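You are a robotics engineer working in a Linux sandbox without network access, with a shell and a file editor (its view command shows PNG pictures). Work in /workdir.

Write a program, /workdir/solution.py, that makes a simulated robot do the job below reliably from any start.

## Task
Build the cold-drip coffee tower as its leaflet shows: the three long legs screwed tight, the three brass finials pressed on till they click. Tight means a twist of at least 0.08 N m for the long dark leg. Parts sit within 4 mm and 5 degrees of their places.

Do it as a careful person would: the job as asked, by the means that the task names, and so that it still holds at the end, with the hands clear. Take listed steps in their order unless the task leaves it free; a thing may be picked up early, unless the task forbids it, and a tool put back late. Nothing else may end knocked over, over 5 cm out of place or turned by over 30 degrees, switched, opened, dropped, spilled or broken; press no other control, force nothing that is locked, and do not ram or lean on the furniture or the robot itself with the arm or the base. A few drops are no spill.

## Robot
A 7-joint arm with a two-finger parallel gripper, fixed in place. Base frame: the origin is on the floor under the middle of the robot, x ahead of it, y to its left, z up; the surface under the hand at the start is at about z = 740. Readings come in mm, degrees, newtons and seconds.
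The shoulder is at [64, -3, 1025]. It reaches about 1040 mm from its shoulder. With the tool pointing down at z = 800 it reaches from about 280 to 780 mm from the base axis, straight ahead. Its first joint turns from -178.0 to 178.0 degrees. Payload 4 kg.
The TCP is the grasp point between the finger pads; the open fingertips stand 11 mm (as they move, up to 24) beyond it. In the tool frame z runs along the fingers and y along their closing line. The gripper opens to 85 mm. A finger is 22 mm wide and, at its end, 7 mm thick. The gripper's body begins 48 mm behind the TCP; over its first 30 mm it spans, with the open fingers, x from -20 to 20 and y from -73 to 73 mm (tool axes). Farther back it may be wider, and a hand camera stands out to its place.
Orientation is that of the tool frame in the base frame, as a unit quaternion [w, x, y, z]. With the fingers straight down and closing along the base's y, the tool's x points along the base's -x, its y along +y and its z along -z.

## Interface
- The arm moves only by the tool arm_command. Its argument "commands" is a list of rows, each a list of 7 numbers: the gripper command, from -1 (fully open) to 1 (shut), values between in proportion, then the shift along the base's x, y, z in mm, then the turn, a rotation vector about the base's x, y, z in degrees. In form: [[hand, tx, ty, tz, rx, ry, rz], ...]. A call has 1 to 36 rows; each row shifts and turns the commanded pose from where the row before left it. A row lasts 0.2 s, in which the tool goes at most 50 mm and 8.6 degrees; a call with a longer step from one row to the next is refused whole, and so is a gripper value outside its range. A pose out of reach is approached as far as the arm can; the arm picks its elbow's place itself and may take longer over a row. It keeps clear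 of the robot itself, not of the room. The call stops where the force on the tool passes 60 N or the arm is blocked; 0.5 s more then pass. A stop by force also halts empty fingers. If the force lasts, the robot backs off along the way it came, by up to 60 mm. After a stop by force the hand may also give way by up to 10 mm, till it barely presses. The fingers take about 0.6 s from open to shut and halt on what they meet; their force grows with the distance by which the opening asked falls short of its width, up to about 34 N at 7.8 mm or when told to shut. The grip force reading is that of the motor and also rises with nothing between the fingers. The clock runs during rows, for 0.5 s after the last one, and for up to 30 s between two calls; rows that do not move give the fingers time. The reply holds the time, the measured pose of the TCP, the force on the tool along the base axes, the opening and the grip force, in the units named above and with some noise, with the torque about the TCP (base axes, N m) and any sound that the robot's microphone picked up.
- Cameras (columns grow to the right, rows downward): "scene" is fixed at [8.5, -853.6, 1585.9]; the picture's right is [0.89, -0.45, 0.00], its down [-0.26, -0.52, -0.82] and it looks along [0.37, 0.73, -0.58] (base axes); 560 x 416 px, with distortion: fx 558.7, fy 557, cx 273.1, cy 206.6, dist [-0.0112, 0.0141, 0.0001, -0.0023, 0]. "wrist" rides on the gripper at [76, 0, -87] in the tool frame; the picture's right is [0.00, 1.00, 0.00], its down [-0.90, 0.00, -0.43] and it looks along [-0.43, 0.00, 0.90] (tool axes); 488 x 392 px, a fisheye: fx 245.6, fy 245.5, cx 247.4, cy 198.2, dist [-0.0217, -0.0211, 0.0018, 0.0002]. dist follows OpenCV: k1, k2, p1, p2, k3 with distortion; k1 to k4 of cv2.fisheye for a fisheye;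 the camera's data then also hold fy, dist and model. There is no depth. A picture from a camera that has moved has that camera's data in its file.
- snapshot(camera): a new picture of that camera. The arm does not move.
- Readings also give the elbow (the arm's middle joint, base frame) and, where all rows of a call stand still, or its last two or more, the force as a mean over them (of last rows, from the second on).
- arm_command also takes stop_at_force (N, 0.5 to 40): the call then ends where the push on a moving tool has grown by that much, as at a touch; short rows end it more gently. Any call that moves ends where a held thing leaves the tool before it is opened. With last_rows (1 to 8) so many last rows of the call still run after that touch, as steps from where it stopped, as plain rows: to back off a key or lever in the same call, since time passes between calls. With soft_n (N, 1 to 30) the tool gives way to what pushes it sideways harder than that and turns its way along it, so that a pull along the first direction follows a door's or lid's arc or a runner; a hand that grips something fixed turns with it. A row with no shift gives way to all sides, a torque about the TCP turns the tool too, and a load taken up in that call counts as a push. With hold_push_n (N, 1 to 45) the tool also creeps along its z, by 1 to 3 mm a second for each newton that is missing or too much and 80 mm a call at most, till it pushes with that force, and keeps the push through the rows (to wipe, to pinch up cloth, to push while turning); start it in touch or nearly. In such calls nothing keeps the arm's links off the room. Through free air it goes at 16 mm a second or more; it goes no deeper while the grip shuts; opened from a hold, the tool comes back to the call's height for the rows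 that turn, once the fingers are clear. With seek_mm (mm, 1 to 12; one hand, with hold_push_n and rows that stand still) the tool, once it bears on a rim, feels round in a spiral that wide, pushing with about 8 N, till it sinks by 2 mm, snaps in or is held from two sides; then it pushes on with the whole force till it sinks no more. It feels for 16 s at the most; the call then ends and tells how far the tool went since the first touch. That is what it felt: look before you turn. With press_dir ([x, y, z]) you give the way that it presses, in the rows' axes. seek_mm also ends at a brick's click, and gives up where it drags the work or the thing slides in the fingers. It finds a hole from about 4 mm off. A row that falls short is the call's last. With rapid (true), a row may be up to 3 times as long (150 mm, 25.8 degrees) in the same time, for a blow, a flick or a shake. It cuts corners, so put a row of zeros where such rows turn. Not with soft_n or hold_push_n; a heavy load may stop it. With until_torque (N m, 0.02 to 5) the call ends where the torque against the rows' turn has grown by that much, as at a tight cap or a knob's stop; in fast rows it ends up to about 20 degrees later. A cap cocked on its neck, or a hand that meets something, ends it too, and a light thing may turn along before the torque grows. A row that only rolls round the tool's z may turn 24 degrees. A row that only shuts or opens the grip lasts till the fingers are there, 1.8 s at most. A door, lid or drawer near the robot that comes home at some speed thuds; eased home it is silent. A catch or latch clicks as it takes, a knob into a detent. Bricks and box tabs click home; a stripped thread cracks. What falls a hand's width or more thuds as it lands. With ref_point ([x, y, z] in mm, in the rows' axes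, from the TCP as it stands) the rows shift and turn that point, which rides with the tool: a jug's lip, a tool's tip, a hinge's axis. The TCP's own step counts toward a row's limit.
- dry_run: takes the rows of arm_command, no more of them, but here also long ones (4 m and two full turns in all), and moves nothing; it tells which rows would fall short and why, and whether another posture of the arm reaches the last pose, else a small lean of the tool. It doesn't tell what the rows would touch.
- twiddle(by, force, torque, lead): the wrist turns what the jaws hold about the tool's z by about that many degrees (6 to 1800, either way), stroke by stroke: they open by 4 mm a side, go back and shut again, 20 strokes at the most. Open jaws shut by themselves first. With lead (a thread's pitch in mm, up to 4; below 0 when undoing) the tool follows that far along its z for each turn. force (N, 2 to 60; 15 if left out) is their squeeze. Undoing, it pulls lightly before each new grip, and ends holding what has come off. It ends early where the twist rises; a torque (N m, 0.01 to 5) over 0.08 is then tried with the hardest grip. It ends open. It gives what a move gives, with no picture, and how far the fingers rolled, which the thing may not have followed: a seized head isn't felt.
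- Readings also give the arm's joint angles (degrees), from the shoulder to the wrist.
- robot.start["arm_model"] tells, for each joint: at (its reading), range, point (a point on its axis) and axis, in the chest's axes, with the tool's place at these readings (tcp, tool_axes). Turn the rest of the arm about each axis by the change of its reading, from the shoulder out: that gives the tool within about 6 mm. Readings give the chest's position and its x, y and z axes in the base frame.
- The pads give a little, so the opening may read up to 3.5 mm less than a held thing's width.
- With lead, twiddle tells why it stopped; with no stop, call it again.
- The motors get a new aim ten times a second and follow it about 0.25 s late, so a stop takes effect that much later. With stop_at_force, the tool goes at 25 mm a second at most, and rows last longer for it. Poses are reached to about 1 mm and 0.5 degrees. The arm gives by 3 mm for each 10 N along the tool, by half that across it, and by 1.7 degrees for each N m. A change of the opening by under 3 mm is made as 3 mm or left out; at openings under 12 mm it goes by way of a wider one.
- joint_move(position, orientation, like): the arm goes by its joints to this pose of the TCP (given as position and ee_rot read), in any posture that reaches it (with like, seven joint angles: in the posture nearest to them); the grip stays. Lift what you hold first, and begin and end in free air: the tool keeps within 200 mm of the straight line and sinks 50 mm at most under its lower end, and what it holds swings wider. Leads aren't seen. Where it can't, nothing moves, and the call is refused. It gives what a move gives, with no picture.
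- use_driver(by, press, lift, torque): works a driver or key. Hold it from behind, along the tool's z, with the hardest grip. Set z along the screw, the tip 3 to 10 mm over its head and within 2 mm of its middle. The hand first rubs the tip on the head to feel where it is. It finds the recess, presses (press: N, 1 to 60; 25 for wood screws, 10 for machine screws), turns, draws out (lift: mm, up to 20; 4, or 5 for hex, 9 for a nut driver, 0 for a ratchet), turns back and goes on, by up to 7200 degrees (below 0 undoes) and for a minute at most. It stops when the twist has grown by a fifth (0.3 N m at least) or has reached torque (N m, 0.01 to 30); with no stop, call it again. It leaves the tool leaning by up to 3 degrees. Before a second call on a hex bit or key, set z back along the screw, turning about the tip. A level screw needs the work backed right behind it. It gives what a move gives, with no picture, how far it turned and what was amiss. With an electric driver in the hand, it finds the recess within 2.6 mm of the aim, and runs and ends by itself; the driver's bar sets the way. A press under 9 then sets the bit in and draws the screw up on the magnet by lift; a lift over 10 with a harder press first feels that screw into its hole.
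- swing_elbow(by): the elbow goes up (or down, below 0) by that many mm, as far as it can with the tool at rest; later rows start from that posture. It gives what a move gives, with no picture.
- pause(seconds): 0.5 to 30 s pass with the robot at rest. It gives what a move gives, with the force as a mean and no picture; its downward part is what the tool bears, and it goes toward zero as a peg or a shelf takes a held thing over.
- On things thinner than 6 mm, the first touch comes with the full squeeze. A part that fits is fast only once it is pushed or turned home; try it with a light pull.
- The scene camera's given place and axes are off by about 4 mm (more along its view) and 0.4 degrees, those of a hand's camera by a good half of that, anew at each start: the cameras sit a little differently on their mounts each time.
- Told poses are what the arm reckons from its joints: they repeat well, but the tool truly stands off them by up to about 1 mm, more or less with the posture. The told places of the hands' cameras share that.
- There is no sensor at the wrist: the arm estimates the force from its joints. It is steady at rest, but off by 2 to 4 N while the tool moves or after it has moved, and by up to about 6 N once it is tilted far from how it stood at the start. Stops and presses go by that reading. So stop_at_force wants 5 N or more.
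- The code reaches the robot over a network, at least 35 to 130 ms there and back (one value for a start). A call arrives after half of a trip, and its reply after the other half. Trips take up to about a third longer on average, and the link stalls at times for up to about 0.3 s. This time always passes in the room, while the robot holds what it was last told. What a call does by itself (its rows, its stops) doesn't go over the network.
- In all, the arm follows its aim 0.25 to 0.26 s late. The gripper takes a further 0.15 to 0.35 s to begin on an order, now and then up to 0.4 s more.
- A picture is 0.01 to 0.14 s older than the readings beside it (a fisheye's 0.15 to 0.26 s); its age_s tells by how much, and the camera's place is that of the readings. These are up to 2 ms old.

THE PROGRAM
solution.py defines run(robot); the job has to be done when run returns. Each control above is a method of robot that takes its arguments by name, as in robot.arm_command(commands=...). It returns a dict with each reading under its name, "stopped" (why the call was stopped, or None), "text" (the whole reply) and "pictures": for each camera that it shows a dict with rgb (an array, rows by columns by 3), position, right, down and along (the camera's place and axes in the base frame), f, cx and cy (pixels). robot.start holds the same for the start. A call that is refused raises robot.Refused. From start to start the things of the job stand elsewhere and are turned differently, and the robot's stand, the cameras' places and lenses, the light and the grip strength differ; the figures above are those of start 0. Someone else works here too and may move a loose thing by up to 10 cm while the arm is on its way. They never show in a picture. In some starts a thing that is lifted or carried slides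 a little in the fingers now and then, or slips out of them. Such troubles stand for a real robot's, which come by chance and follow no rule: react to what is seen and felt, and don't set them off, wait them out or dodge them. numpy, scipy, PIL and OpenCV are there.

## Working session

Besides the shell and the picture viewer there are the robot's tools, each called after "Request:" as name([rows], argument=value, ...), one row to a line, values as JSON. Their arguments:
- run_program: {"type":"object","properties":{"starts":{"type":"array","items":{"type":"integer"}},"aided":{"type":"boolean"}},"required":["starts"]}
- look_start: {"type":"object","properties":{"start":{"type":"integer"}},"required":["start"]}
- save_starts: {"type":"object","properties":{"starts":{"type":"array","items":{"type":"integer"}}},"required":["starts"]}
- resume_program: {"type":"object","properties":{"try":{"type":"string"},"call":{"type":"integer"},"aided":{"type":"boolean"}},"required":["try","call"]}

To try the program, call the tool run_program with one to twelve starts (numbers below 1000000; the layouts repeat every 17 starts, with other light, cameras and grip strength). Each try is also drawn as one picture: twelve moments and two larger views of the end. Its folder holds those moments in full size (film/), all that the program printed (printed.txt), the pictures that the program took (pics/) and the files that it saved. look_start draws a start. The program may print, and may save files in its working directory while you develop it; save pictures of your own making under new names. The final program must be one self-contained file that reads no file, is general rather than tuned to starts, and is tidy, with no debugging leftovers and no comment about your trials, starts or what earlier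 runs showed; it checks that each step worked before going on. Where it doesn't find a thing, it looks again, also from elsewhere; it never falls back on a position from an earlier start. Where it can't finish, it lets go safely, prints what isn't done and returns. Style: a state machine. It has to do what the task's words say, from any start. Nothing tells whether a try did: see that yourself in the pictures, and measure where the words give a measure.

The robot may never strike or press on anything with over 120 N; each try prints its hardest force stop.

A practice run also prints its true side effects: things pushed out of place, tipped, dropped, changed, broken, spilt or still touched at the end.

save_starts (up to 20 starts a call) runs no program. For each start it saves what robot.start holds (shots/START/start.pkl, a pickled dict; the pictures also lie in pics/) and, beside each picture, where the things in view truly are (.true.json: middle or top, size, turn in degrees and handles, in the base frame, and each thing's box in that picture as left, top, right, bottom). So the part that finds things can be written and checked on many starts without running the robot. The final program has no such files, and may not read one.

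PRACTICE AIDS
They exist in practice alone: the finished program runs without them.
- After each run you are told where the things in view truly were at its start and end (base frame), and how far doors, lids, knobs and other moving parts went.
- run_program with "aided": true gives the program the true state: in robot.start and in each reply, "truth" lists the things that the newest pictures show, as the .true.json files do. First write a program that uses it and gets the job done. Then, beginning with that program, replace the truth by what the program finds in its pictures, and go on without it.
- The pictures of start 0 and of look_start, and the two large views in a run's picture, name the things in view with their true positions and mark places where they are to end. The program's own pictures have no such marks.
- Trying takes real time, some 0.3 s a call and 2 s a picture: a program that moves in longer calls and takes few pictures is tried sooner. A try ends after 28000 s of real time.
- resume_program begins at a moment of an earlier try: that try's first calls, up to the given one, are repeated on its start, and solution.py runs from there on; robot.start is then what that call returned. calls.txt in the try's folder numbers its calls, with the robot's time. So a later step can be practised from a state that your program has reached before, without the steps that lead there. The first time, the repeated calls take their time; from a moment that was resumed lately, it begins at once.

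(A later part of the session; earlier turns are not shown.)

Request:
run_program(starts=[0,5,8,9,4,1], aided=true)

```text
start 0: the program ran to its end; ended at 4010 s after 1938 calls; force stops 0; side effects: none; picture: runs/024_start0/film.png
truly, at the start (base frame, mm): walnut plate middle [385.0, 465.0, 762.0], turned -88.0 degrees; walnut plate middle [555.0, 470.0, 762.0], turned -88.0 degrees; short black post middle [587.0, 8.0, 806.0], turned -94.0 degrees; short black post middle [583.0, -47.0, 806.0], turned -94.0 degrees; short black post middle [580.0, -102.0, 806.0], turned -94.0 degrees; red banded beaker middle [362.0, 195.0, 777.0], turned 97.0 degrees; red funnel lid middle [372.0, -186.0, 747.0], turned 72.0 degrees; green flanged cylinder middle [458.0, 305.0, 769.0], turned 111.0 degrees; stalked filter disc middle [634.0, 105.0, 775.0], turned -26.0 degrees; blue banded tank middle [560.0, 342.0, 780.0], turned -13.0 degrees; blue tank lid middle [440.0, -94.0, 747.0], turned -66.0 degrees; valve pin middle [337.0, -9.0, 804.0], turned -118.0 degrees; long dark leg middle [657.0, 4.0, 824.0], turned -94.0 degrees; brass finial middle [291.0, -90.0, 750.0], turned 9.0 degrees; long dark leg middle [653.0, -51.0, 824.0], turned -94.0 degrees; brass finial middle [286.0, 94.0, 750.0], turned -138.0 degrees
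truly, at the end (base frame, mm): walnut plate middle [488.0, 145.0, 975.0], turned -90.0 degrees; walnut plate middle [487.0, 146.0, 882.0], turned -90.0 degrees; short black post middle [534.0, 145.0, 938.0], turned -139.0 degrees; short black post middle [441.0, 85.0, 938.0], turned -19.0 degrees; short black post middle [441.0, 206.0, 938.0], turned -48.0 degrees; red banded beaker middle [476.0, 146.0, 800.0], turned 53.0 degrees; red funnel lid middle [477.0, 146.0, 839.0], turned 102.0 degrees; green flanged cylinder middle [476.0, 146.0, 895.0], turned 95.0 degrees; blue banded tank middle [560.0, 342.0, 780.0], turned -13.0 degrees; blue tank lid middle [440.0, -94.0, 747.0], turned -66.0 degrees; valve pin middle [337.0, -9.0, 804.0], turned -118.0 degrees; long dark leg middle [441.0, 205.0, 834.0], turned -35.0 degrees; brass finial middle [441.0, 85.0, 990.0], turned 69.0 degrees; long dark leg middle [534.0, 145.0, 834.0], turned -19.0 degrees; brass finial middle [534.0, 145.0, 990.0], turned -152.0 degrees; long dark leg middle [441.0, 85.0, 834.0], turned -64.0 degrees

start 5: the program ran to its end; ended at 4185 s after 1725 calls; force stops 0; side effects: none; picture: runs/024_start5/film.png
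truly, at the start (base frame, mm): walnut plate middle [378.0, 504.0, 762.0], turned -86.0 degrees; walnut plate middle [548.0, 515.0, 762.0], turned -86.0 degrees; short black post middle [513.0, 13.0, 806.0], turned -91.0 degrees; short black post middle [512.0, -42.0, 806.0], turned -91.0 degrees; short black post middle [510.0, -97.0, 806.0], turned -91.0 degrees; red banded beaker middle [503.0, 360.0, 777.0], turned 71.0 degrees; red funnel lid middle [350.0, 118.0, 747.0], turned 116.0 degrees; green flanged cylinder middle [399.0, 209.0, 769.0], turned 8.0 degrees; stalked filter disc middle [596.0, -169.0, 775.0], turned -166.0 degrees; blue banded tank middle [409.0, 356.0, 780.0], turned 162.0 degrees; blue tank lid middle [425.0, -150.0, 747.0], turned -87.0 degrees; valve pin middle [413.0, 1.0, 804.0], turned -63.0 degrees; long dark leg middle [582.0, 12.0, 824.0], turned -91.0 degrees; brass finial middle [429.0, 144.0, 750.0], turned -75.0 degrees; long dark leg middle [581.0, -43.0, 824.0], turned -91.0 degrees; brass finial middle [321.0, -139.0, 750.0], turned -115.0 degrees
truly, at the end (base frame, mm): walnut plate middle [489.0, 265.0, 881.0], turned -4.0 degrees; walnut plate middle [537.0, 194.0, 882.0], turned -90.0 degrees; short black post middle [488.0, 257.0, 939.0], turned -40.0 degrees; blue banded tank middle [407.0, 346.0, 780.0], turned 158.0 degrees; brass finial middle [321.0, -139.0, 750.0], turned -115.0 degrees; long dark leg middle [490.0, 255.0, 834.0], turned -46.0 degrees; brass finial middle [686.0, 81.0, 750.0], turned -88.0 degrees

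start 8: the program ran to its end; ended at 2851 s after 1228 calls; force stops 0; side effects: none; picture: runs/024_start8/film.png
truly, at the start (base frame, mm): walnut plate middle [706.0, 111.0, 762.0], turned -133.0 degrees; walnut plate middle [830.0, -5.0, 762.0], turned -133.0 degrees; short black post middle [493.0, -284.0, 806.0], turned -130.0 degrees; short black post middle [458.0, -326.0, 806.0], turned -130.0 degrees; short black post middle [423.0, -369.0, 806.0], turned -130.0 degrees; red banded beaker middle [406.0, -168.0, 777.0], turned -152.0 degrees; red funnel lid middle [616.0, -525.0, 747.0], turned -114.0 degrees; green flanged cylinder middle [660.0, -31.0, 769.0], turned 23.0 degrees; stalked filter disc middle [423.0, -498.0, 775.0], turned 6.0 degrees; blue banded tank middle [471.0, -42.0, 780.0], turned -38.0 degrees; blue tank lid middle [256.0, -405.0, 747.0], turned 131.0 degrees; valve pin middle [309.0, -219.0, 804.0], turned -158.0 degrees; long dark leg middle [547.0, -328.0, 824.0], turned -130.0 degrees; brass finial middle [506.0, -108.0, 750.0], turned -148.0 degrees; long dark leg middle [512.0, -371.0, 824.0], turned -130.0 degrees; brass finial middle [587.0, -441.0, 750.0], turned 12.0 degrees
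truly, at the end (base frame, mm): walnut plate middle [706.0, 111.0, 762.0], turned -133.0 degrees; walnut plate middle [794.0, -43.0, 761.0], turned -134.0 degrees; short black post middle [493.0, -284.0, 806.0], turned -130.0 degrees; short black post middle [458.0, -326.0, 806.0], turned -130.0 degrees; short black post middle [423.0, -369.0, 806.0], turned -130.0 degrees; red banded beaker middle [581.0, -163.0, 800.0], turned -167.0 degrees; red funnel lid middle [582.0, -163.0, 839.0], turned 36.0 degrees; green flanged cylinder middle [660.0, -31.0, 769.0], turned 23.0 degrees; stalked filter disc middle [423.0, -498.0, 775.0], turned 6.0 degrees; blue banded tank middle [471.0, -42.0, 780.0], turned -38.0 degrees; blue tank lid middle [256.0, -405.0, 747.0], turned 131.0 degrees; valve pin middle [309.0, -219.0, 804.0], turned -158.0 degrees; long dark leg middle [621.0, -204.0, 834.0], turned -173.0 degrees; brass finial middle [506.0, -108.0, 750.0], turned -148.0 degrees; long dark leg middle [513.0, -181.0, 834.0], turned -128.0 degrees; brass finial middle [587.0, -441.0, 750.0], turned 12.0 degrees

start 9: the program ran to its end; ended at 4447 s after 2066 calls; force stops 0; side effects: none; picture: runs/024_start9/film.png
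truly, at the start (base frame, mm): walnut plate middle [538.0, 521.0, 762.0], turned -99.0 degrees; walnut plate middle [706.0, 495.0, 762.0], turned -99.0 degrees; short black post middle [670.0, 43.0, 806.0], turned -101.0 degrees; short black post middle [659.0, -11.0, 806.0], turned -101.0 degrees; short black post middle [649.0, -65.0, 806.0], turned -101.0 degrees; red banded beaker middle [735.0, 346.0, 777.0], turned 84.0 degrees; red funnel lid middle [629.0, -182.0, 747.0], turned -27.0 degrees; green flanged cylinder middle [611.0, 332.0, 769.0], turned 168.0 degrees; stalked filter disc middle [817.0, -67.0, 775.0], turned -2.0 degrees; blue banded tank middle [491.0, 366.0, 780.0], turned 173.0 degrees; blue tank lid middle [463.0, -97.0, 747.0], turned 171.0 degrees; valve pin middle [492.0, 114.0, 804.0], turned -89.0 degrees; long dark leg middle [738.0, 30.0, 824.0], turned -101.0 degrees; brass finial middle [516.0, 224.0, 750.0], turned 79.0 degrees; long dark leg middle [728.0, -25.0, 824.0], turned -101.0 degrees; brass finial middle [749.0, 156.0, 750.0], turned 69.0 degrees
truly, at the end (base frame, mm): walnut plate middle [538.0, 522.0, 762.0], turned -99.0 degrees; walnut plate middle [637.0, 195.0, 882.0], turned -90.0 degrees; short black post middle [683.0, 196.0, 938.0], turned -145.0 degrees; short black post middle [590.0, 136.0, 938.0], turned -138.0 degrees; short black post middle [590.0, 256.0, 938.0], turned 138.0 degrees; red banded beaker middle [625.0, 196.0, 800.0], turned 28.0 degrees; red funnel lid middle [626.0, 196.0, 839.0], turned -13.0 degrees; green flanged cylinder middle [626.0, 195.0, 895.0], turned 117.0 degrees; stalked filter disc middle [627.0, 195.0, 905.0], turned 13.0 degrees; blue banded tank middle [491.0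, 366.0, 780.0], turned 173.0 degrees; blue tank lid middle [463.0, -97.0, 747.0], turned 171.0 degrees; valve pin middle [492.0, 114.0, 804.0], turned -89.0 degrees; long dark leg middle [683.0, 196.0, 834.0], turned -79.0 degrees; brass finial middle [516.0, 224.0, 750.0], turned 79.0 degrees; long dark leg middle [590.0, 135.0, 834.0], turned -131.0 degrees; brass finial middle [543.0, -7.0, 750.0], turned 85.0 degrees

start 4: the program ran to its end; ended at 3413 s after 1632 calls; force stops 0; side effects: none; picture: runs/024_start4/film.png
truly, at the start (base frame, mm): walnut plate middle [385.0, 533.0, 762.0], turned -94.0 degrees; walnut plate middle [555.0, 522.0, 762.0], turned -94.0 degrees; short black post middle [466.0, 57.0, 806.0], turned -87.0 degrees; short black post middle [469.0, 2.0, 806.0], turned -87.0 degrees; short black post middle [472.0, -53.0, 806.0], turned -87.0 degrees; red banded beaker middle [471.0, 349.0, 777.0], turned 24.0 degrees; red funnel lid middle [411.0, -134.0, 747.0], turned 26.0 degrees; green flanged cylinder middle [320.0, 203.0, 769.0], turned 118.0 degrees; stalked filter disc middle [771.0, 9.0, 775.0], turned 43.0 degrees; blue banded tank middle [365.0, 300.0, 780.0], turned 174.0 degrees; blue tank lid middle [298.0, 94.0, 747.0], turned 1.0 degrees; valve pin middle [352.0, -9.0, 804.0], turned -89.0 degrees; long dark leg middle [535.0, 61.0, 824.0], turned -87.0 degrees; brass finial middle [305.0, 396.0, 750.0], turned 29.0 degrees; long dark leg middle [539.0, 6.0, 824.0], turned -87.0 degrees; brass finial middle [309.0, -114.0, 750.0], turned 71.0 degrees
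truly, at the end (base frame, mm): walnut plate middle [381.0, 478.0, 761.0], turned 122.0 degrees; walnut plate middle [487.0, 195.0, 882.0], turned -91.0 degrees; short black post middle [533.0, 195.0, 938.0], turned -131.0 degrees; short black post middle [440.0, 135.0, 938.0], turned -135.0 degrees; short black post middle [441.0, 255.0, 938.0], turned -58.0 degrees; red banded beaker middle [475.0, 195.0, 800.0], turned -21.0 degrees; red funnel lid middle [476.0, 195.0, 839.0], turned 143.0 degrees; blue banded tank middle [364.0, 300.0, 780.0], turned 174.0 degrees; blue tank lid middle [298.0, 94.0, 747.0], turned 1.0 degrees; valve pin middle [352.0, -9.0, 804.0], turned -89.0 degrees; brass finial middle [305.0, 396.0, 750.0], turned 29.0 degrees; long dark leg middle [440.0, 135.0, 834.0], turned -136.0 degrees; brass finial middle [309.0, -114.0, 750.0], turned 71.0 degrees; long dark leg middle [440.0, 255.0, 834.0], turned -58.0 degrees; brass finial middle [375.0, 87.0, 750.0], turned -97.0 degrees; wooden shelf rest middle [469.0, 528.0, 749.0], turned -94.0 degrees

start 1: the program ran to its end; ended at 3340 s after 1488 calls; force stops 0; side effects: none; picture: runs/024_start1/film.png
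truly, at the start (base frame, mm): walnut plate middle [420.0, 397.0, 762.0], turned -88.0 degrees; walnut plate middle [590.0, 403.0, 762.0], turned -88.0 degrees; short black post middle [565.0, -48.0, 806.0], turned -88.0 degrees; short black post middle [567.0, -103.0, 806.0], turned -88.0 degrees; short black post middle [569.0, -158.0, 806.0], turned -88.0 degrees; red banded beaker middle [398.0, 38.0, 777.0], turned 177.0 degrees; red funnel lid middle [337.0, -281.0, 747.0], turned 66.0 degrees; green flanged cylinder middle [693.0, 248.0, 769.0], turned -39.0 degrees; stalked filter disc middle [364.0, -112.0, 775.0], turned -173.0 degrees; blue banded tank middle [394.0, 251.0, 780.0], turned 169.0 degrees; blue tank lid middle [725.0, -128.0, 747.0], turned 26.0 degrees; valve pin middle [454.0, -81.0, 804.0], turned -99.0 degrees; long dark leg middle [634.0, -46.0, 824.0], turned -88.0 degrees; brass finial middle [340.0, 113.0, 750.0], turned -139.0 degrees; long dark leg middle [637.0, -101.0, 824.0], turned -88.0 degrees; brass finial middle [432.0, -223.0, 750.0], turned 161.0 degrees
truly, at the end (base frame, mm): walnut plate middle [420.0, 397.0, 762.0], turned -88.0 degrees; walnut plate middle [548.0, 93.0, 882.0], turned -84.0 degrees; short black post middle [520.0, -274.0, 792.0], turned -57.0 degrees; short black post middle [487.0, -178.0, 792.0], turned -58.0 degrees; short black post middle [568.0, -158.0, 806.0], turned -88.0 degrees; red banded beaker middle [535.0, 91.0, 800.0], turned 153.0 degrees; red funnel lid middle [535.0, 92.0, 839.0], turned 117.0 degrees; green flanged cylinder middle [536.0, 91.0, 895.0], turned -63.0 degrees; stalked filter disc middle [503.0, -42.0, 753.0], turned 64.0 degrees; blue banded tank middle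 [394.0, 251.0, 780.0], turned 169.0 degrees; blue tank lid middle [725.0, -128.0, 747.0], turned 26.0 degrees; valve pin middle [454.0, -82.0, 804.0], turned -99.0 degrees; long dark leg middle [494.0, 147.0, 834.0], turned -30.0 degrees; brass finial middle [340.0, 113.0, 750.0], turned -139.0 degrees; long dark leg middle [593.0, 97.0, 834.0], turned -5.0 degrees; brass finial middle [432.0, -223.0, 750.0], turned 161.0 degrees
```

```bash
cd /workdir; for s in 0 5 8 9 4 1; do echo == $s; grep -E '^(>>|DROP|Trace|TODO)|\] (push|make_room)' runs/024_start$s/log.txt | grep -v ': dropped' | sed -E 's/^#[0-9]+ t=[0-9]+ //; s/\[ *[0-9.]+ +-?[0-9.]+ +[0-9.]+ *\] j *$//' | cut -c1-110 | uniq -c; done
```

```text
== 0
      1 TODO [0, 7, 11, 12, 16]
      1 DROP 0 long leg from [614.6  65.2 786.1] 
      1 >> trouble with part 1: the long leg is not where it was
      1 DROP 7 filter disc from [590.2 120.6 918.2] thud
      1 DROP 11 walnut plate from [ 459.1  302.1 1022.4] thud
      1 DROP 12 brass finial from [ 473.3  161.7 1011. ] 
      1 >> trouble with part 13: the brass finial is not where it was
     13 >> trouble with part 15: the brass finial is not where it was
      1 >> not done: brass finial, blue banded tank, blue lid, valve pin
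== 5
      1 TODO [0, 4, 11, 13, 16]
      1 DROP 0 long leg from [589.7 123.5 793.3] 
      1 >> trouble with part 4: the arm was stopped on its way: stopped in row 5: the held thing left the tool; the co
      1 [3] make_room red banded beaker 
      1 [3] push red banded beaker 
      1 [3] make_room red banded beaker 
      1 [3] push red banded beaker 
      1 [3] make_room red banded beaker 
      1 [3] push red banded beaker 
      1 [3] make_room red banded beaker 
      1 [3] push red banded beaker 
      1 [3] make_room red banded beaker 
      1 [3] push red banded beaker 
      1 [3] make_room red banded beaker 
      1 [3] push red banded beaker 
      1 [3] make_room red banded beaker 
      1 [3] push red banded beaker 
      1 [3] make_room red banded beaker 
      1 [3] push red banded beaker 
      1 [3] make_room red banded beaker 
      1 [3] push red banded beaker 
      1 [3] make_room red banded beaker 
      1 [3] push red banded beaker 
      1 [3] make_room red banded beaker 
      1 [3] push red banded beaker 
      1 [3] make_room red banded beaker 
      1 [3] push red banded beaker 
      1 DROP 4 red funnel lid from [419.2 148.9 896.1] thud
      1 DROP 11 walnut plate from [ 510.   260.4 1021.7] 
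     12 >> trouble with part 12: no walnut plate is to be seen
      1 >> not done: walnut plate, brass finial, brass finial, brass finial, blue banded tank, blue lid, valve pin
== 8
      1 TODO [1, 5, 7, 12, 16]
      1 DROP 1 long leg from [ 521.7 -260.2  871.1] thud
      1 DROP 5 walnut plate from [773.7 -45.1 795.6] 
     12 >> trouble with part 6: the walnut plate is not where it was
      1 >> not done: walnut plate, green flanged cylinder, filter disc, short post, short post, short post, walnut pla
== 9
      1 TODO [0, 6, 10, 13, 16]
      1 DROP 0 long leg from [723.6  86.3 793.6] 
      1 >> trouble with part 4: the red banded beaker is not where it was
      1 DROP 6 green flanged cylinder from [625.1 213.  918.6] 
      2 >> trouble with part 10: the seat is not to be felt where it should be
      1 DROP 10 short post from [636.8 124.7 935.6] 
      1 >> trouble with part 11: the arm was stopped on its way: stopped in row 36: the held thing left the tool; the 
     13 >> trouble with part 12: the walnut plate is not where it was
      1 >> not done: walnut plate, brass finial, brass finial, brass finial, blue banded tank, blue lid, valve pin
== 4
      1 TODO [0, 4, 11, 14, 16]
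      1 DROP 0 long leg from [537.6  83.8 798.4] 
      1 DROP 4 red funnel lid from [483.7  63.6 890.2] 
      1 >> trouble with part 5: the arm was stopped on its way: stopped in row 8: the held thing left the tool; the co
      1 DROP 11 walnut plate from [ 470.2  317.9 1021.4] thud
     12 >> trouble with part 12: the walnut plate is not where it was
      1 >> not done: walnut plate, brass finial, brass finial, brass finial, blue banded tank, blue lid, valve pin
== 1
      1 TODO [0, 7, 11, 14, 15]
      1 DROP 0 long leg from [628.4 -19.4 798. ] 
      2 [0] make_room long leg 
      1 [1] make_room long leg 
      1 >> trouble with part 2: the long leg is not where it was
      1 DROP 7 filter disc from [433.5 -60.6 888.7] thud
     12 >> trouble with part 8: the filter disc is not where it was
      1 >> not done: filter disc, short post, short post, short post, walnut plate, brass finial, brass finial, brass 
```

```bash
cd /workdir; show(){ awk -v a="$2" 'index($0,a){f=1} f{print}' runs/024_start$1/log.txt | grep -v 'plan none' | cut -c1-${W:-170} | head -$3; echo; }; show 9 '[11] prepare' 22; show 1 'DROP 7' 16;  show 0 '[14] prepare' 24
```

```text
#1339 t=2890 [11] prepare walnut plate [ 586.4  242.5 1071.7] j 
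    identify walnut plate from [530.2 531.  744.1] score 0.08 middle [530.2 519.3 744.1] tilt 0 heading 0 4.2s true-est [ 9.6 14.3 18. ] z [758.0, 766.0] tilt 0
>> trouble with part 12: the walnut plate is not where it was
#1351 t=2920 [11] recover walnut plate [525.8 531.8 822.6] j 
#1354 t=2925 [11] search walnut plate [526.5 532.1 872.9] j 
    identify walnut plate from [528.4 536.1 764.1] score 0.31 middle [528.4 524.1 744.1] tilt 0 heading 0 1.7s true-est [-2.  -0.3 18. ] z [758.0, 766.0] tilt 0
    identify walnut plate from [552.4 515.1 744.1] score 0.31 middle [528.4 524.1 744.1] tilt 0 heading 0 1.8s true-est [-2.  -0.3 18. ] z [758.0, 766.0] tilt 0
    identify walnut plate from [519.4 506.1 744.1] score 0.31 middle [528.4 524.1 744.1] tilt 0 heading 0 1.6s true-est [-2.  -0.3 18. ] z [758.0, 766.0] tilt 0
    loose 7 missing [] ['rack', 'stand', 'leaflet']
#1365 t=2948 [11] prepare walnut plate [532.7 510.1 970. ] j 
    identify walnut plate from [528.4 524.1 744.1] score 0.09 middle [530.1 520.6 744.1] tilt 0 heading 0 1.9s true-est [ 9.7 12.9 18. ] z [758.0, 766.0] tilt 0
>> trouble with part 12: the walnut plate is not where it was
#1377 t=2984 [11] recover walnut plate [525.4 526.3 822.9] j 
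#1380 t=2989 [11] search walnut plate [525.1 525.9 873. ] j 
    identify walnut plate from [519.4 533.1 744.1] score 0.31 middle [528.2 524.2 744.1] tilt 0 heading 0 2.0s true-est [-1.7 -0.4 18. ] z [758.0, 766.0] tilt 0
    identify walnut plate from [546.4 518.1 744.1] score 0.31 middle [528.2 524.2 744.1] tilt 0 heading 0 2.5s true-est [-1.7 -0.4 18. ] z [758.0, 766.0] tilt 0
    identify walnut plate from [522.4 497.1 744.1] score 0.31 middle [528.2 524.1 744.1] tilt 0 heading 0 1.2s true-est [-1.7 -0.3 18. ] z [758.0, 766.0] tilt 0
    loose 7 missing [] ['rack', 'stand', 'leaflet']
#1391 t=3011 [11] survey walnut plate [532.9 510.6 970. ] j 
    match short post 11 v 11 [0.  0.2 0. ] [ 0.   0.  -0.1] 2572/3017 -> [591. 256. 886.]
    match short post 11 v 11 [0.  0.2 0. ] [ 0.   0.  -0.1] 2572/3017 -> [591. 256. 886.]
    loose 7 missing [] ['rack', 'stand', 'leaflet']

DROP 7 filter disc from [433.5 -60.6 888.7] thud
>> trouble with part 8: dropped
#762 t=1780 [7] recover filter disc [434.  -61.1 969.6] j 
#765 t=1784 [7] search filter disc [ 433.7  -61.3 1020.2] j 
    identify filter disc from [500.2 -40.4 753.6] score 0.65 middle [502.6 -41.1 753.6] tilt 102 heading -11 10.3s true-est [ 0.4 -0.9 -0.6] z [720.0, 786.0] tilt 101
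    identify filter disc from [ 792.  -295.6  773.6] score 0.25 middle [ 809.  -340.3  753.6] tilt 102 heading -35 0.4s true-est [-306.   298.3   -0.6] z [720.0, 786.0] t
    identify filter disc from [ 791.6 -296.6  773.6] score 0.27 middle [ 849.8 -349.   753.6] tilt 102 heading -85 0.7s true-est [-346.8  307.    -0.6] z [720.0, 786.0] t
    loose 11 missing [] ['rack', 'stand', 'leaflet']
#775 t=1804 [7] prepare filter disc [449.2 -26.9 997.8] j 
    identify filter disc from [502.6 -41.1 753.6] score 0.54 middle [502.6 -41.6 753.6] tilt 102 heading -12 7.1s true-est [ 0.4 -0.4 -0.6] z [720.0, 786.0] tilt 101
    plan grip (0, 0, 36) yaw -12 lean -30 -> [582.8 282.  748. ] tilt 102 yaw 105 lean -30 0.7s
#786 t=1846 [7] grasp filter disc [501.7 -46.9 859.4] j 
    match filter disc 1 v 1 [-1.   0.7  0. ] [0. 0. 1.] 22/61 -> [467.9 -34.6 760.9]
    match filter disc 1 v 1 [-0.4  0.4  0. ] [0.  0.  0.8] 26/61 -> [468.6 -34.8 760.9]
>> trouble with part 8: the filter disc is not where it was
#790 t=1864 [7] recover filter disc [509.3 -42.9 820.1] j 

#1206 t=2594 [14] prepare brass finial [ 432.5   73.9 1082.4] j 
    identify brass finial from [428.9 424.5 749.5] score 0.28 middle [404.8 423.2 749.5] tilt 90 heading -1 0.7s true-est [ 129.2 -278.2  240.5] z [979.0, 1000.0] tilt 0
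>> trouble with part 15: the brass finial is not where it was
#1217 t=2622 [14] recover brass finial [422.9 428.2 832.3] j 
#1220 t=2626 [14] search brass finial [422.6 428.  882.6] j 
    identify brass finial from [420.4 423.2 750. ] score 0.40 middle [400.9 423.3 749.5] tilt 90 heading 2 0.7s true-est [ 133.1 -278.3  240.5] z [979.0, 1000.0] tilt 0
    identify brass finial from [387.4 423.2 750. ] score 0.42 middle [369.6 422.  749.5] tilt 90 heading -0 0.7s true-est [ 164.4 -277.   240.5] z [979.0, 1000.0] tilt 0
    identify brass finial from [357.9 420.2 749.5] score 0.49 middle [331.  420.9 749.5] tilt 90 heading 2 0.6s true-est [ 203.  -275.9  240.5] z [979.0, 1000.0] tilt 0
    loose 4 missing [] ['rack', 'stand', 'leaflet']
#1231 t=2649 [14] prepare brass finial [383.5 453.1 972.2] j 
    identify brass finial from [331.  420.9 749.5] score 0.31 middle [331.2 421.6 749.5] tilt 90 heading -4 0.7s true-est [ 202.8 -276.6  240.5] z [979.0, 1000.0] tilt 0
>> trouble with part 15: the brass finial is not where it was
#1243 t=2681 [14] recover brass finial [323.4 423.4 832.3] j 
#1246 t=2685 [14] search brass finial [322.9 423.7 882. ] j 
    identify brass finial from [348.4 420.2 750. ] score 0.54 middle [329.5 420.8 749.5] tilt 90 heading 178 0.6s true-est [ 204.5 -275.8  240.5] z [979.0, 1000.0] tilt 0
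    identify brass finial from [378.4 423.2 750. ] score 0.39 middle [345.5 421.2 749.5] tilt 90 heading -179 0.5s true-est [ 188.5 -276.2  240.5] z [979.0, 1000.0] tilt 
    identify brass finial from [330.9 504.2 749.5] score 0.47 middle [326.9 506.1 749.5] tilt 90 heading -174 0.6s true-est [ 207.1 -361.1  240.5] z [979.0, 1000.0] tilt 
    loose 4 missing [] ['rack', 'stand', 'leaflet']
#1257 t=2708 [14] survey brass finial [306.6 448.4 972.3] j 
    match brass finial 12 v 11 [ 0.1 -0.4  0. ] [ 0.   0.  -0.3] 1603/2254 -> [441.   84.5 979.5]
    match brass finial 12 v 11 [ 0.1 -0.4  0. ] [ 0.   0.  -0.2] 1607/2254 -> [441.   84.5 979.5]
    loose 4 missing [] ['rack', 'stand', 'leaflet']
#1293 t=2757 [14] prepare brass finial [ 296.  -507.  1130.3] j 
    identify brass finial from [329.5 420.8 749.5] score 0.33 middle [329.4 422.  749.5] tilt 90 heading 177 0.7s true-est [ 204.6 -277.   240.5] z [979.0, 1000.0] tilt 0
```

```bash
cd /workdir; wc -l src/*.py; cat src/a_head.py src/b_shapes.py
```

```text
   94 src/a_head.py
  344 src/b_shapes.py
  281 src/c_sight.py
  222 src/d_arm.py
  258 src/e_scene.py
  217 src/f_plan.py
  509 src/g_job.py
 1925 total
"""Builds the cold-drip coffee tower. Lengths are in mm, angles in degrees, forces in newtons."""
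from contextlib import suppress
from copy import copy
from dataclasses import dataclass, field, replace
from itertools import product

import cv2
import numpy as np
from scipy.ndimage import gaussian_filter1d
from scipy.spatial import Delaunay
from scipy.spatial.transform import Rotation

UP = np.array([0.0, 0.0, 1.0])
TABLE = 740.0


class Trouble(Exception):
    """Something did not go as intended; the message says what was seen or felt."""


# ---------------------------------------------------------------- geometry

def unit(v):
    v = np.asarray(v, float)
    return v / (np.linalg.norm(v, axis=-1, keepdims=True) + 1e-12)


def wrap(angle):
    return (angle + 180.0) % 360.0 - 180.0


def heading(angle):
    a = np.radians(angle)
    return np.stack([np.cos(a), np.sin(a), 0 * a], -1)


def bearing(v):
    v = np.asarray(v, float)
    return np.degrees(np.arctan2(v[..., 1], v[..., 0]))


def turn(vector):
    """The rotation matrix of a rotation vector."""
    return Rotation.from_rotvec(vector, degrees=True).as_matrix()


def turn_vector(matrix):
    return Rotation.from_matrix(matrix).as_rotvec(degrees=True)


def pointing_down(yaw, lean=0.0):
    """Tool axes with the camera's side toward `yaw` and the fingers swung that way by `lean`."""
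    return turn(UP * yaw) @ turn([0, -lean, 0]) @ np.diag([1.0, -1.0, -1.0])


@dataclass
class Pose:
    p: np.ndarray
    R: np.ndarray = field(default_factory=lambda: np.eye(3))

    def __post_init__(self):
        self.p = np.array(self.p, float)

    def __call__(self, points):
        return np.asarray(points, float) @ self.R.T + self.p

    def __matmul__(self, other):
        return Pose(self(other.p), self.R @ other.R)

    def inverse(self):
        return Pose(-self.p @ self.R, self.R.T)

    def moved(self, shift):
        return Pose(self.p + shift, self.R)

    def at_height(self, z):
        return Pose([self.p[0], self.p[1], z], self.R)

    @property
    def yaw(self):
        return float(bearing(self.R[:, 0]))

    @property
    def tilt(self):
        return float(np.degrees(np.arccos(np.clip(self.R[2, 2], -1, 1))))


def standing(x, y, z, yaw=0.0):
    return Pose([x, y, z], turn(UP * yaw))


def tipped(tilt):
    return Pose((0, 0, 0), turn([0, tilt, 0]))


# ---------------------------------------------------------------- shapes of the things

@dataclass
class Solid:
    """An upright block with rounded corners; with no half-sides it is a cylinder. One can see through its `hole`."""
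    low: float
    high: float
    radius: float = 0.0
    half: tuple = (0.0, 0.0)
    centre: tuple = (0.0, 0.0)
    hole: float = 0.0

    def beside(self, points):
        """How far points lie outside of the block's footprint."""
        x, y = (np.abs(points[..., k] - self.centre[k]) - self.half[k] for k in (0, 1))
        return np.sqrt(np.maximum(x, 0) ** 2 + np.maximum(y, 0) ** 2) + np.minimum(np.maximum(x, y), 0) - self.radius

    def hides(self, points, depth=0.0):
        """Which points lie inside the block by more than that depth."""
        return ((points[..., 2] > self.low + depth) & (points[..., 2] < self.high - depth) & (self.beside(points) < -depth)
                & (np.hypot(points[..., 0], points[..., 1]) >= self.hole + depth * (self.hole > 0)))

    def corners(self):
        return np.array([(*(np.multiply((i, j), self.half) + self.centre), z)
                         for i, j, z in product((1, -1), (1, -1), (self.low, self.high))])

    def skin(self, step=10.0):
        """Points on the block's walls and on its two ends."""
        if self.radius:
            outline = self.radius * heading(np.linspace(0, 360, max(8, int(6.3 * self.radius / step)), False))[:, :2]
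        else:
            corners = np.array([(1, 1), (-1, 1), (-1, -1), (1, -1), (1, 1)]) * self.half
            outline = np.vstack([np.linspace(a, b, int(np.linalg.norm(b - a) / step) + 1, False)
                                 for a, b in zip(corners, corners[1:])])
        levels = np.linspace(self.low, self.high, int((self.high - self.low) / step) + 2)
        rings = [(1.0, z) for z in levels] + [(k, z) for k in (0.66, 0.33) for z in (self.low, self.high)]
        return np.vstack([np.c_[outline * k + self.centre, np.full(len(outline), z)] for k, z in rings])


def block(x0, x1, y0, y1, low, high, hole=0.0):
    return Solid(low, high, half=((x1 - x0) / 2, (y1 - y0) / 2), centre=((x0 + x1) / 2, (y0 + y1) / 2), hole=hole)


def tube(low, high, radius, wall=2.5):
    return Solid(low, high, radius, hole=radius - wall)


def skin_of(solids, step=9.0):
    return np.vstack([solid.skin(step) for solid in solids])


# The outlines below give, for an eye at some place, points on an edge with the edge's direction and outward side.

@dataclass
class Hull:
    """The silhouette of the convex hull of some points, as far as it lies under the height `below`."""
    colour: str
    points: np.ndarray
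    count: int
    below: float = np.inf

    def edge(self, eye):
        rays = self.points - eye
        sight = unit(rays.mean(0))
        across = unit(np.cross(sight, (0.6, 0.8, 0.01)))
        flat = rays @ np.array([across, np.cross(sight, across)]).T / np.maximum(rays @ sight, 5)[:, None]
        order = cv2.convexHull((1000 * flat).astype(np.float32), returnPoints=False)[:, 0]
        order = np.r_[order, order[0]]
        run = np.r_[0, np.cumsum(np.linalg.norm(np.diff(flat[order], axis=0), axis=1))]
        side, share = np.divmod(np.interp((np.arange(self.count) + 0.5) / self.count * run[-1], run, range(len(run))), 1)
        first, last = self.points[order[side.astype(int)]], self.points[order[side.astype(int) + 1]]
        points, along = first + share[:, None] * (last - first), unit(last - first)
        out = unit(np.cross(along, points - eye))
        out *= np.sign(((points - self.points.mean(0)) * out).sum(1))[:, None]
        keep = points[:, 2] < self.below
        return points[keep], along[keep], out[keep]


def lathe(*profile, centre=(0.0, 0.0), step=7.5):
    """Points on circles, each given as (radius, height)."""
    return np.vstack([radius * heading(np.arange(0, 360, step)) + (*centre, z) for radius, z in profile])


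@dataclass
class Bore:
    """The outline of a round hole; a blind one shows only from below."""
    colour: str
    radius: float
    low: float
    high: float
    centre: tuple = (0.0, 0.0)
    blind: bool = False

    def edge(self, eye):
        out = heading(np.linspace(0, 360, int(np.clip(2 * self.radius, 12, 56)), False))
        points = self.radius * out + (*self.centre, 0.0)
        points[:, 2] = np.where(((eye - points) * out).sum(1) < 0, self.low, self.high)
        if self.blind and unit(eye)[2] > -0.25:
            points = out = np.zeros((0, 3))
        return points, np.cross(UP, out), -out


@dataclass
class Band:
    """A thin coloured line round a glass."""
    colour: str
    radius: float
    height: float

    def edge(self, eye):
        out = heading(np.linspace(0, 360, 60, False))
        return self.radius * out + self.height * UP, np.cross(UP, out), out


def ring(inner, outer, centres=((0.0, 0.0),)):
    def region(xy):
        distances = [np.linalg.norm(xy - centre, axis=-1) for centre in centres]
        return np.any([(d >= inner) & (d <= outer) for d in distances], axis=0)
    return region


def rim_of(solid, inner, outer):
    def region(xy):
        distance = solid.beside(xy)
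        return (distance >= inner) & (distance <= outer)
    return region


@dataclass(eq=False)
class Kind:
    """How a kind of thing is built, from the middle of its underside, and how it is told from others.

    Each clue is (colour, height, region, share): so large a share of the region has that colour.
    """
    name: str
    solids: list
    outlines: list
    clues: list
    rests_at: float = TABLE
    turns: int = 0

    @property
    def height(self):
        return max(solid.high for solid in self.solids)

    @property
    def reach(self):
        return max(solid.radius + max(np.abs(solid.centre) + solid.half) for solid in self.solids)

    def resting(self, tilt, yaw=0.0, level=0.0):
        """Its pose when it lies at that tilt on a level plane, with its middle over the origin."""
        x, z = tipped(tilt)((0, 0, self.height / 2))[0], tipped(tilt)(skin_of(self.solids))[:, 2].min()
        return standing(0, 0, level, yaw) @ tipped(tilt).moved((-x, 0, -z))


STUDS = ((58.0, 0.0), (-35.0, -60.0), (-35.0, 60.0))
BASE_SLAB = block(-62.4, 85.5, -85.0, 85.0, 8.0, 21.2)
PLATE_SLAB = block(-49.8, 73.0, -74.9, 74.9, 0.0, 8.2, hole=24.0)
RACK_SLAB = block(-58.0, 58.0, -82.0, 82.0, 0.0, 14.0)
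STAND_SLAB = block(-30.0, 30.0, -30.0, 30.0, 0.0, 12.0)

BASE = Kind(
    "base", [BASE_SLAB, tube(23, 31, 34)] + [Solid(23, 34, 2.5, centre=stud) for stud in STUDS],
    [Hull("grey", BASE_SLAB.corners(), 100), Hull("brass", lathe((33.8, 23), (33.8, 30.6)), 56), Bore("brass", 31, 23, 30.6)]
    + [Hull("brass", lathe((2.5, 23), (2.5, 34.2), centre=stud), 16) for stud in STUDS],
    [("brass", 27, ring(30, 34), 0.7), ("grey", 23, ring(40, 54), 0.8), ("grey", 23, rim_of(BASE_SLAB, -14, -4), 0.95),
     ("table", 16, rim_of(BASE_SLAB, 6, 16), 0.9)], turns=360)
RACK = Kind(
    "rack", [RACK_SLAB] + [Solid(14, 26, 3, centre=peg) for peg in product((-35, 35), (-55, 0, 55))],
    [Hull("wood", RACK_SLAB.corners(), 80)],
    [("wood", 14, rim_of(RACK_SLAB, -14, -3), 0.9), ("wood", 14, rim_of(RACK_SLAB, -60, -14), 0.6),
     ("table", 10, rim_of(RACK_SLAB, 6, 16), 0.85)], turns=180)
STAND = Kind(
    "stand", [STAND_SLAB, Solid(12, 72, 8)], [Hull("wood", STAND_SLAB.corners(), 60)],
    [("wood", 12, rim_of(STAND_SLAB, -14, -3), 0.9), ("table", 8, rim_of(STAND_SLAB, 6, 14), 0.85),
     ("wood", 55, ring(0, 5), 0.7)], turns=90)
LEAFLET = Kind(
    "leaflet", [block(32 * k - 4, 32 * k + 32, -215, 215, 0, 66 * (k + 1)) for k in range(4)], [],
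    [("not table", 0, rim_of(block(6, 30, -200, 200, 0, 0), -99, 0), 0.98),
     ("white", 0, rim_of(block(2, 14, -200, 200, 0, 0), -99, 0), 0.7),
     ("table", 0, rim_of(block(-30, -6, -200, 200, 0, 0), -99, 0), 0.9),
     ("table", 0, ring(0, 10, ((6, -228), (6, 228))), 0.8)], turns=360)
PLATE = Kind(
    "walnut plate", [PLATE_SLAB],
    [Hull("walnut", PLATE_SLAB.corners(), 100), Bore("walnut", 24.1, 0, 8.2)]
    + [Bore("walnut", 4.5, 8, 8, stud) for stud in STUDS],
    [("walnut", 8, rim_of(PLATE_SLAB, -14, -3), 0.98), ("not walnut", 5, ring(0, 19), 0.95),
     ("walnut", 8, ring(29, 44), 0.95), ("not walnut", 5, rim_of(PLATE_SLAB, 5, 15), 0.95)], 758.0, 360)
LEG = Kind(
    "long leg", [Solid(0, 115, 9), Solid(115, 141, 4)],
    [Hull("dark", lathe((8.85, 0), (8.85, 115)), 56, 114.9), Hull("brass", lathe((3.85, 119), (3.85, 137.7), (2.2, 141)), 20)],
    [("walnut", 108, ring(0, 5), 0.7), ("dark", 70, ring(0, 5), 0.8), ("dark", 30, ring(0, 5), 0.8),
     ("brass", 132, ring(0, 2.5), 0.5), ("not walnut", 90, ring(16, 22), 0.6)], 754.0)
POST = Kind(
    "short post", [Solid(0, 85, 9), Solid(85, 104, 4)],
    [Hull("black", lathe((8.8, 0), (8.8, 85)), 50, 84.9), Hull("brass", lathe((3.85, 87), (3.85, 100), (2.2, 104)), 18)],
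    [("black", 72, ring(0, 5), 0.7), ("black", 45, ring(0, 5), 0.7), ("black", 20, ring(0, 5), 0.7),
     ("brass", 98, ring(0, 2.5), 0.4), ("not black", 60, ring(16, 22), 0.6)], 754.0)
BEAKER = Kind(
    "red banded beaker", [tube(0, 75, 29)], [Band("red line", 29.0, 62.9)],
    [("red line", 63, ring(27.5, 30.5), 0.45), ("not red line", 63, ring(0, 22), 0.9),
     ("not red", 63, ring(20, 36), 0.8), ("table", 20, ring(40, 54), 0.6)])
TANK = Kind(
    "blue banded tank", [tube(0, 12, 23.5), tube(12, 80, 30)], [Band("blue line", 30.0, 67.0)],
    [("blue line", 67, ring(28.5, 31.5), 0.45), ("not table", 10, ring(0, 20), 0.6),
     ("not blue", 12, ring(0, 26), 0.8), ("table", 20, ring(40, 54), 0.6)])
CYLINDER = Kind(
    "green flanged cylinder", [tube(0, 58, 23.3), tube(20, 24, 29, 6)], [Hull("green", lathe((29, 20.1), (29, 24.1)), 60)],
    [("green", 22, ring(24, 28.5), 0.6), ("not green", 22, ring(34, 40), 0.9), ("not green", 22, ring(0, 16), 0.8)])
RED_LID = Kind(
    "red funnel lid", [Solid(0, 6, 26), Solid(6, 15, 29)],
    [Hull("red", lathe((26.2, 0), (29.1, 11), (29.1, 15)), 60), Bore("red", 5.9, 0, 0)],
    [("red", 13, ring(12, 26), 0.95), ("not red", 11, ring(35, 42), 0.9), ("table", 11, ring(37, 44), 0.3)])
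BLUE_LID = Kind(
    "blue lid", [Solid(0, 6, 26), Solid(6, 15, 30)],
    [Hull("blue", lathe((26, 0), (30, 12), (30, 14.5)), 60), Bore("blue", 3.4, 13, 13)],
    [("blue", 15, ring(9, 27), 0.95), ("not blue", 11, ring(36, 43), 0.9), ("table", 11, ring(38, 45), 0.3)])
FILTER = Kind(
    "filter disc", [Solid(0, 6, 19), Solid(6, 56, 1.5), Solid(56, 70, 6.5)],
    [Hull("white", lathe((19.3, 5), (19.3, 5.5)), 44), Hull("not table", lathe((6.5, 56), (6.5, 66), (4, 70)), 24)],
    [("white", 5, ring(5, 16), 0.85), ("not white", 5, ring(23, 29), 0.9), ("table", 5, ring(24, 30), 0.6)])
FINIAL = Kind(
    "brass finial", [Solid(0, 20, 9.5)], [Hull("shiny brass", lathe((9.15, 0), (9.15, 12.5), (7.8, 17.5), (5.8, 20)), 36)],
    [("brass", 10, ring(0, 7), 0.85), ("not brass", 10, ring(16, 22), 0.9), ("table", 10, ring(17, 24), 0.6)])
VALVE = Kind(
    "valve pin", [Solid(0, 88, 2.5), Solid(88, 105, 9)],
    [Hull("brass", lathe((9, 88), (9, 103), (7, 105)), 36), Hull("not table", lathe((2.5, 4), (2.5, 80)), 30, 79.9)],
    [("brass", 97, ring(0, 6), 0.8), ("not brass", 97, ring(15, 21), 0.6), ("wood", 0, ring(14, 26), 0.8)], 752.0)


def spine(low, high, aside=0.0):
    """Points along a thing's axis, or that far to both sides of it."""
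    return np.array([(0, y, z) for z in np.linspace(low, high, int((high - low) / 14) + 3) for y in {aside, -aside}])


def hoop(radius, height):
    return lathe((radius, height), step=24)


# The flat things that a part can fall onto, with the height of their tops.
BOARDS = {BASE: 23.0, RACK: 14.0, STAND: 12.0, PLATE: 8.2}

# The tilts at which a part that has fallen comes to rest.
TILTS = {LEG: (90,), POST: (90,), BEAKER: (90, 180), TANK: (90, 180), CYLINDER: (99, 71, 180), FILTER: (102,),
         FINIAL: (90, 180), VALVE: (86, 180), RED_LID: (180,), BLUE_LID: (180,), PLATE: ()}
PROPPED = (15, 30, 55, 75, 90, 105, 125, 160)

# Colours that show whichever way up a part is, as (colour, points, share of the points that have it).
PAINT = {
    LEG: [("walnut", spine(6, 110), 0.7), ("dark", spine(6, 110), 0.85), ("brass", spine(121, 137), 0.5),
          ("not walnut", spine(6, 110, 18), 0.7)],
    POST: [("black", spine(5, 80), 0.75), ("brass", spine(90, 100), 0.4), ("not black", spine(5, 80, 18), 0.7)],
    BEAKER: [("red line", hoop(29, 63), 0.45), ("glass", spine(6, 50, 12), 0.7), ("not red", spine(6, 70, 12), 0.8)],
    TANK: [("blue line", hoop(30, 67), 0.45), ("glass", spine(16, 55, 12), 0.7), ("not blue", spine(6, 55, 12), 0.8)],
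    CYLINDER: [("green", hoop(26.5, 22), 0.55), ("not green", hoop(38, 22), 0.8), ("glass", spine(34, 54, 10), 0.6)],
    FILTER: [("white", hoop(11, 4), 0.8), ("not white", hoop(28, 4), 0.7), ("not table", spine(59, 67), 0.8),
             ("wire", spine(14, 52), 0.5)],
    FINIAL: [("shiny brass", spine(4, 15, 4), 0.8), ("not brass", spine(-4, 24, 18), 0.85)],
    VALVE: [("shiny brass", spine(91, 102, 4), 0.8), ("not brass", spine(84, 108, 18), 0.8), ("wire", spine(4, 78), 0.5),
            ("not brass", spine(20, 70, 10), 0.8)],
    RED_LID: [("red", hoop(19, 8), 0.95), ("not red", hoop(39, 8), 0.9)],
    BLUE_LID: [("blue", hoop(19, 8), 0.95), ("not blue", hoop(40, 8), 0.9)],
    PLATE: [("walnut", hoop(36, 8), 0.95), ("not walnut", hoop(14, 4), 0.9),
            ("walnut", block(-43, 66, -68, 68, 8, 8).skin(30)[:18], 0.95),
            ("not walnut", block(-59, 82, -84, 84, 4, 4).skin(30)[:22], 0.85)],
}

# Outlines that help to tell one end of a fallen part from the other.
ENDS = {
    BEAKER: [Hull("glass", lathe((28.7, 0), (28.7, 75)), 60)], TANK: [Hull("glass", lathe((23, 0), (30, 12), (30, 80)), 60)],
    CYLINDER: [Hull("glass", lathe((23, 0), (23, 58)), 50)],
    FILTER: [Hull("wire", lathe((1.5, 10), (1.5, 54)), 24), Hull("white", lathe((19.2, 0), (19.2, 0.5)), 44)],
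    FINIAL: [Bore("shiny brass", 4.2, 0, 0, blind=True)],
}


def attitudes(kind, tilt, level, step):
    """The poses of a part that rests at that tilt, with its mark over the origin."""
    pose = kind.resting(tilt, 0.0, level)
    pose = pose.moved(Thing(kind, pose).mark * (-1, -1, 0))
    return [standing(0, 0, 0, yaw) @ pose for yaw in (np.arange(0, 360, step) if kind.turns or tilt % 180 else (0,))]


@dataclass(eq=False)
class Thing:
    kind: Kind
    pose: Pose

    @property
    def middle(self):
        return self.pose((0, 0, self.kind.height / 2))

    @property
    def mark(self):
        """Where a part's most telling colour is."""
        return self.pose(PAINT[self.kind][0][1].mean(0))

    @property
    def skin(self):
        return self.pose(skin_of(self.kind.solids))

    @property
    def upright(self):
        return self.pose.tilt < 45

    def straighten(self):
        """Drops a slight tilt, and rolls a round thing about its axis till its y is level."""
        if self.pose.tilt < 5:
            self.pose = standing(*self.middle - self.kind.height / 2 * UP, self.pose.yaw)
        elif not self.kind.turns:
            self.pose = standing(*self.pose.p, bearing(self.pose.R[:, 2])) @ tipped(self.pose.tilt)

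    def obstacles(self):
        """Upright solids that take in the thing, each with its frame."""
        if self.pose.tilt < 6:
            return [(standing(*self.pose.p, self.pose.yaw), solid) for solid in self.kind.solids]
        frame = standing(*self.pose.p, bearing(self.pose.R[:, 2]))
        skins = [(frame.inverse() @ self.pose)(solid.skin()) for solid in self.kind.solids]
        return [(frame, block(*np.c_[points.min(0), points.max(0)].ravel())) for points in skins]

    def beside(self, places):
        """How far places lie outside of the thing's footprint."""
        points = np.insert(places[..., :2], 2, TABLE, axis=-1)
        return np.min([solid.beside(frame.inverse()(points)) for frame, solid in self.obstacles()], axis=0)


def fingertips(opening):
    """How far the fingertips stand beyond the TCP."""
    return np.sqrt(57.15 ** 2 - (opening / 2 - 5.44) ** 2) - 32.9


def hand_solids(opening):
    """The gripper and its camera in the tool's frame."""
    pad, tip = opening / 2, fingertips(opening)
    solids = [Solid(-360, -255, 65), Solid(-255, -100, 47), Solid(-100, -72, 38), block(-30, 30, -42, 42, -100, -70),
              block(30, 92, -16, 16, -125, -80), block(30, 82, -48, 48, -172, -130), block(-56, -30, -25, 25, -125, -78)]
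    for side in (1, -1):
        for depth, inner, outer, low, high in ((11, pad, pad + 8, tip - 30, tip), (13, pad, pad + 19, tip - 42, tip - 30),
                                               (20, pad + 2, pad + 31, tip - 60, tip - 40),
                                               (20, 10, max(pad + 31, 52), -95, tip - 60)):
            solids.append(block(-depth, depth, *sorted((side * inner, side * outer)), low, high))
    return solids
```

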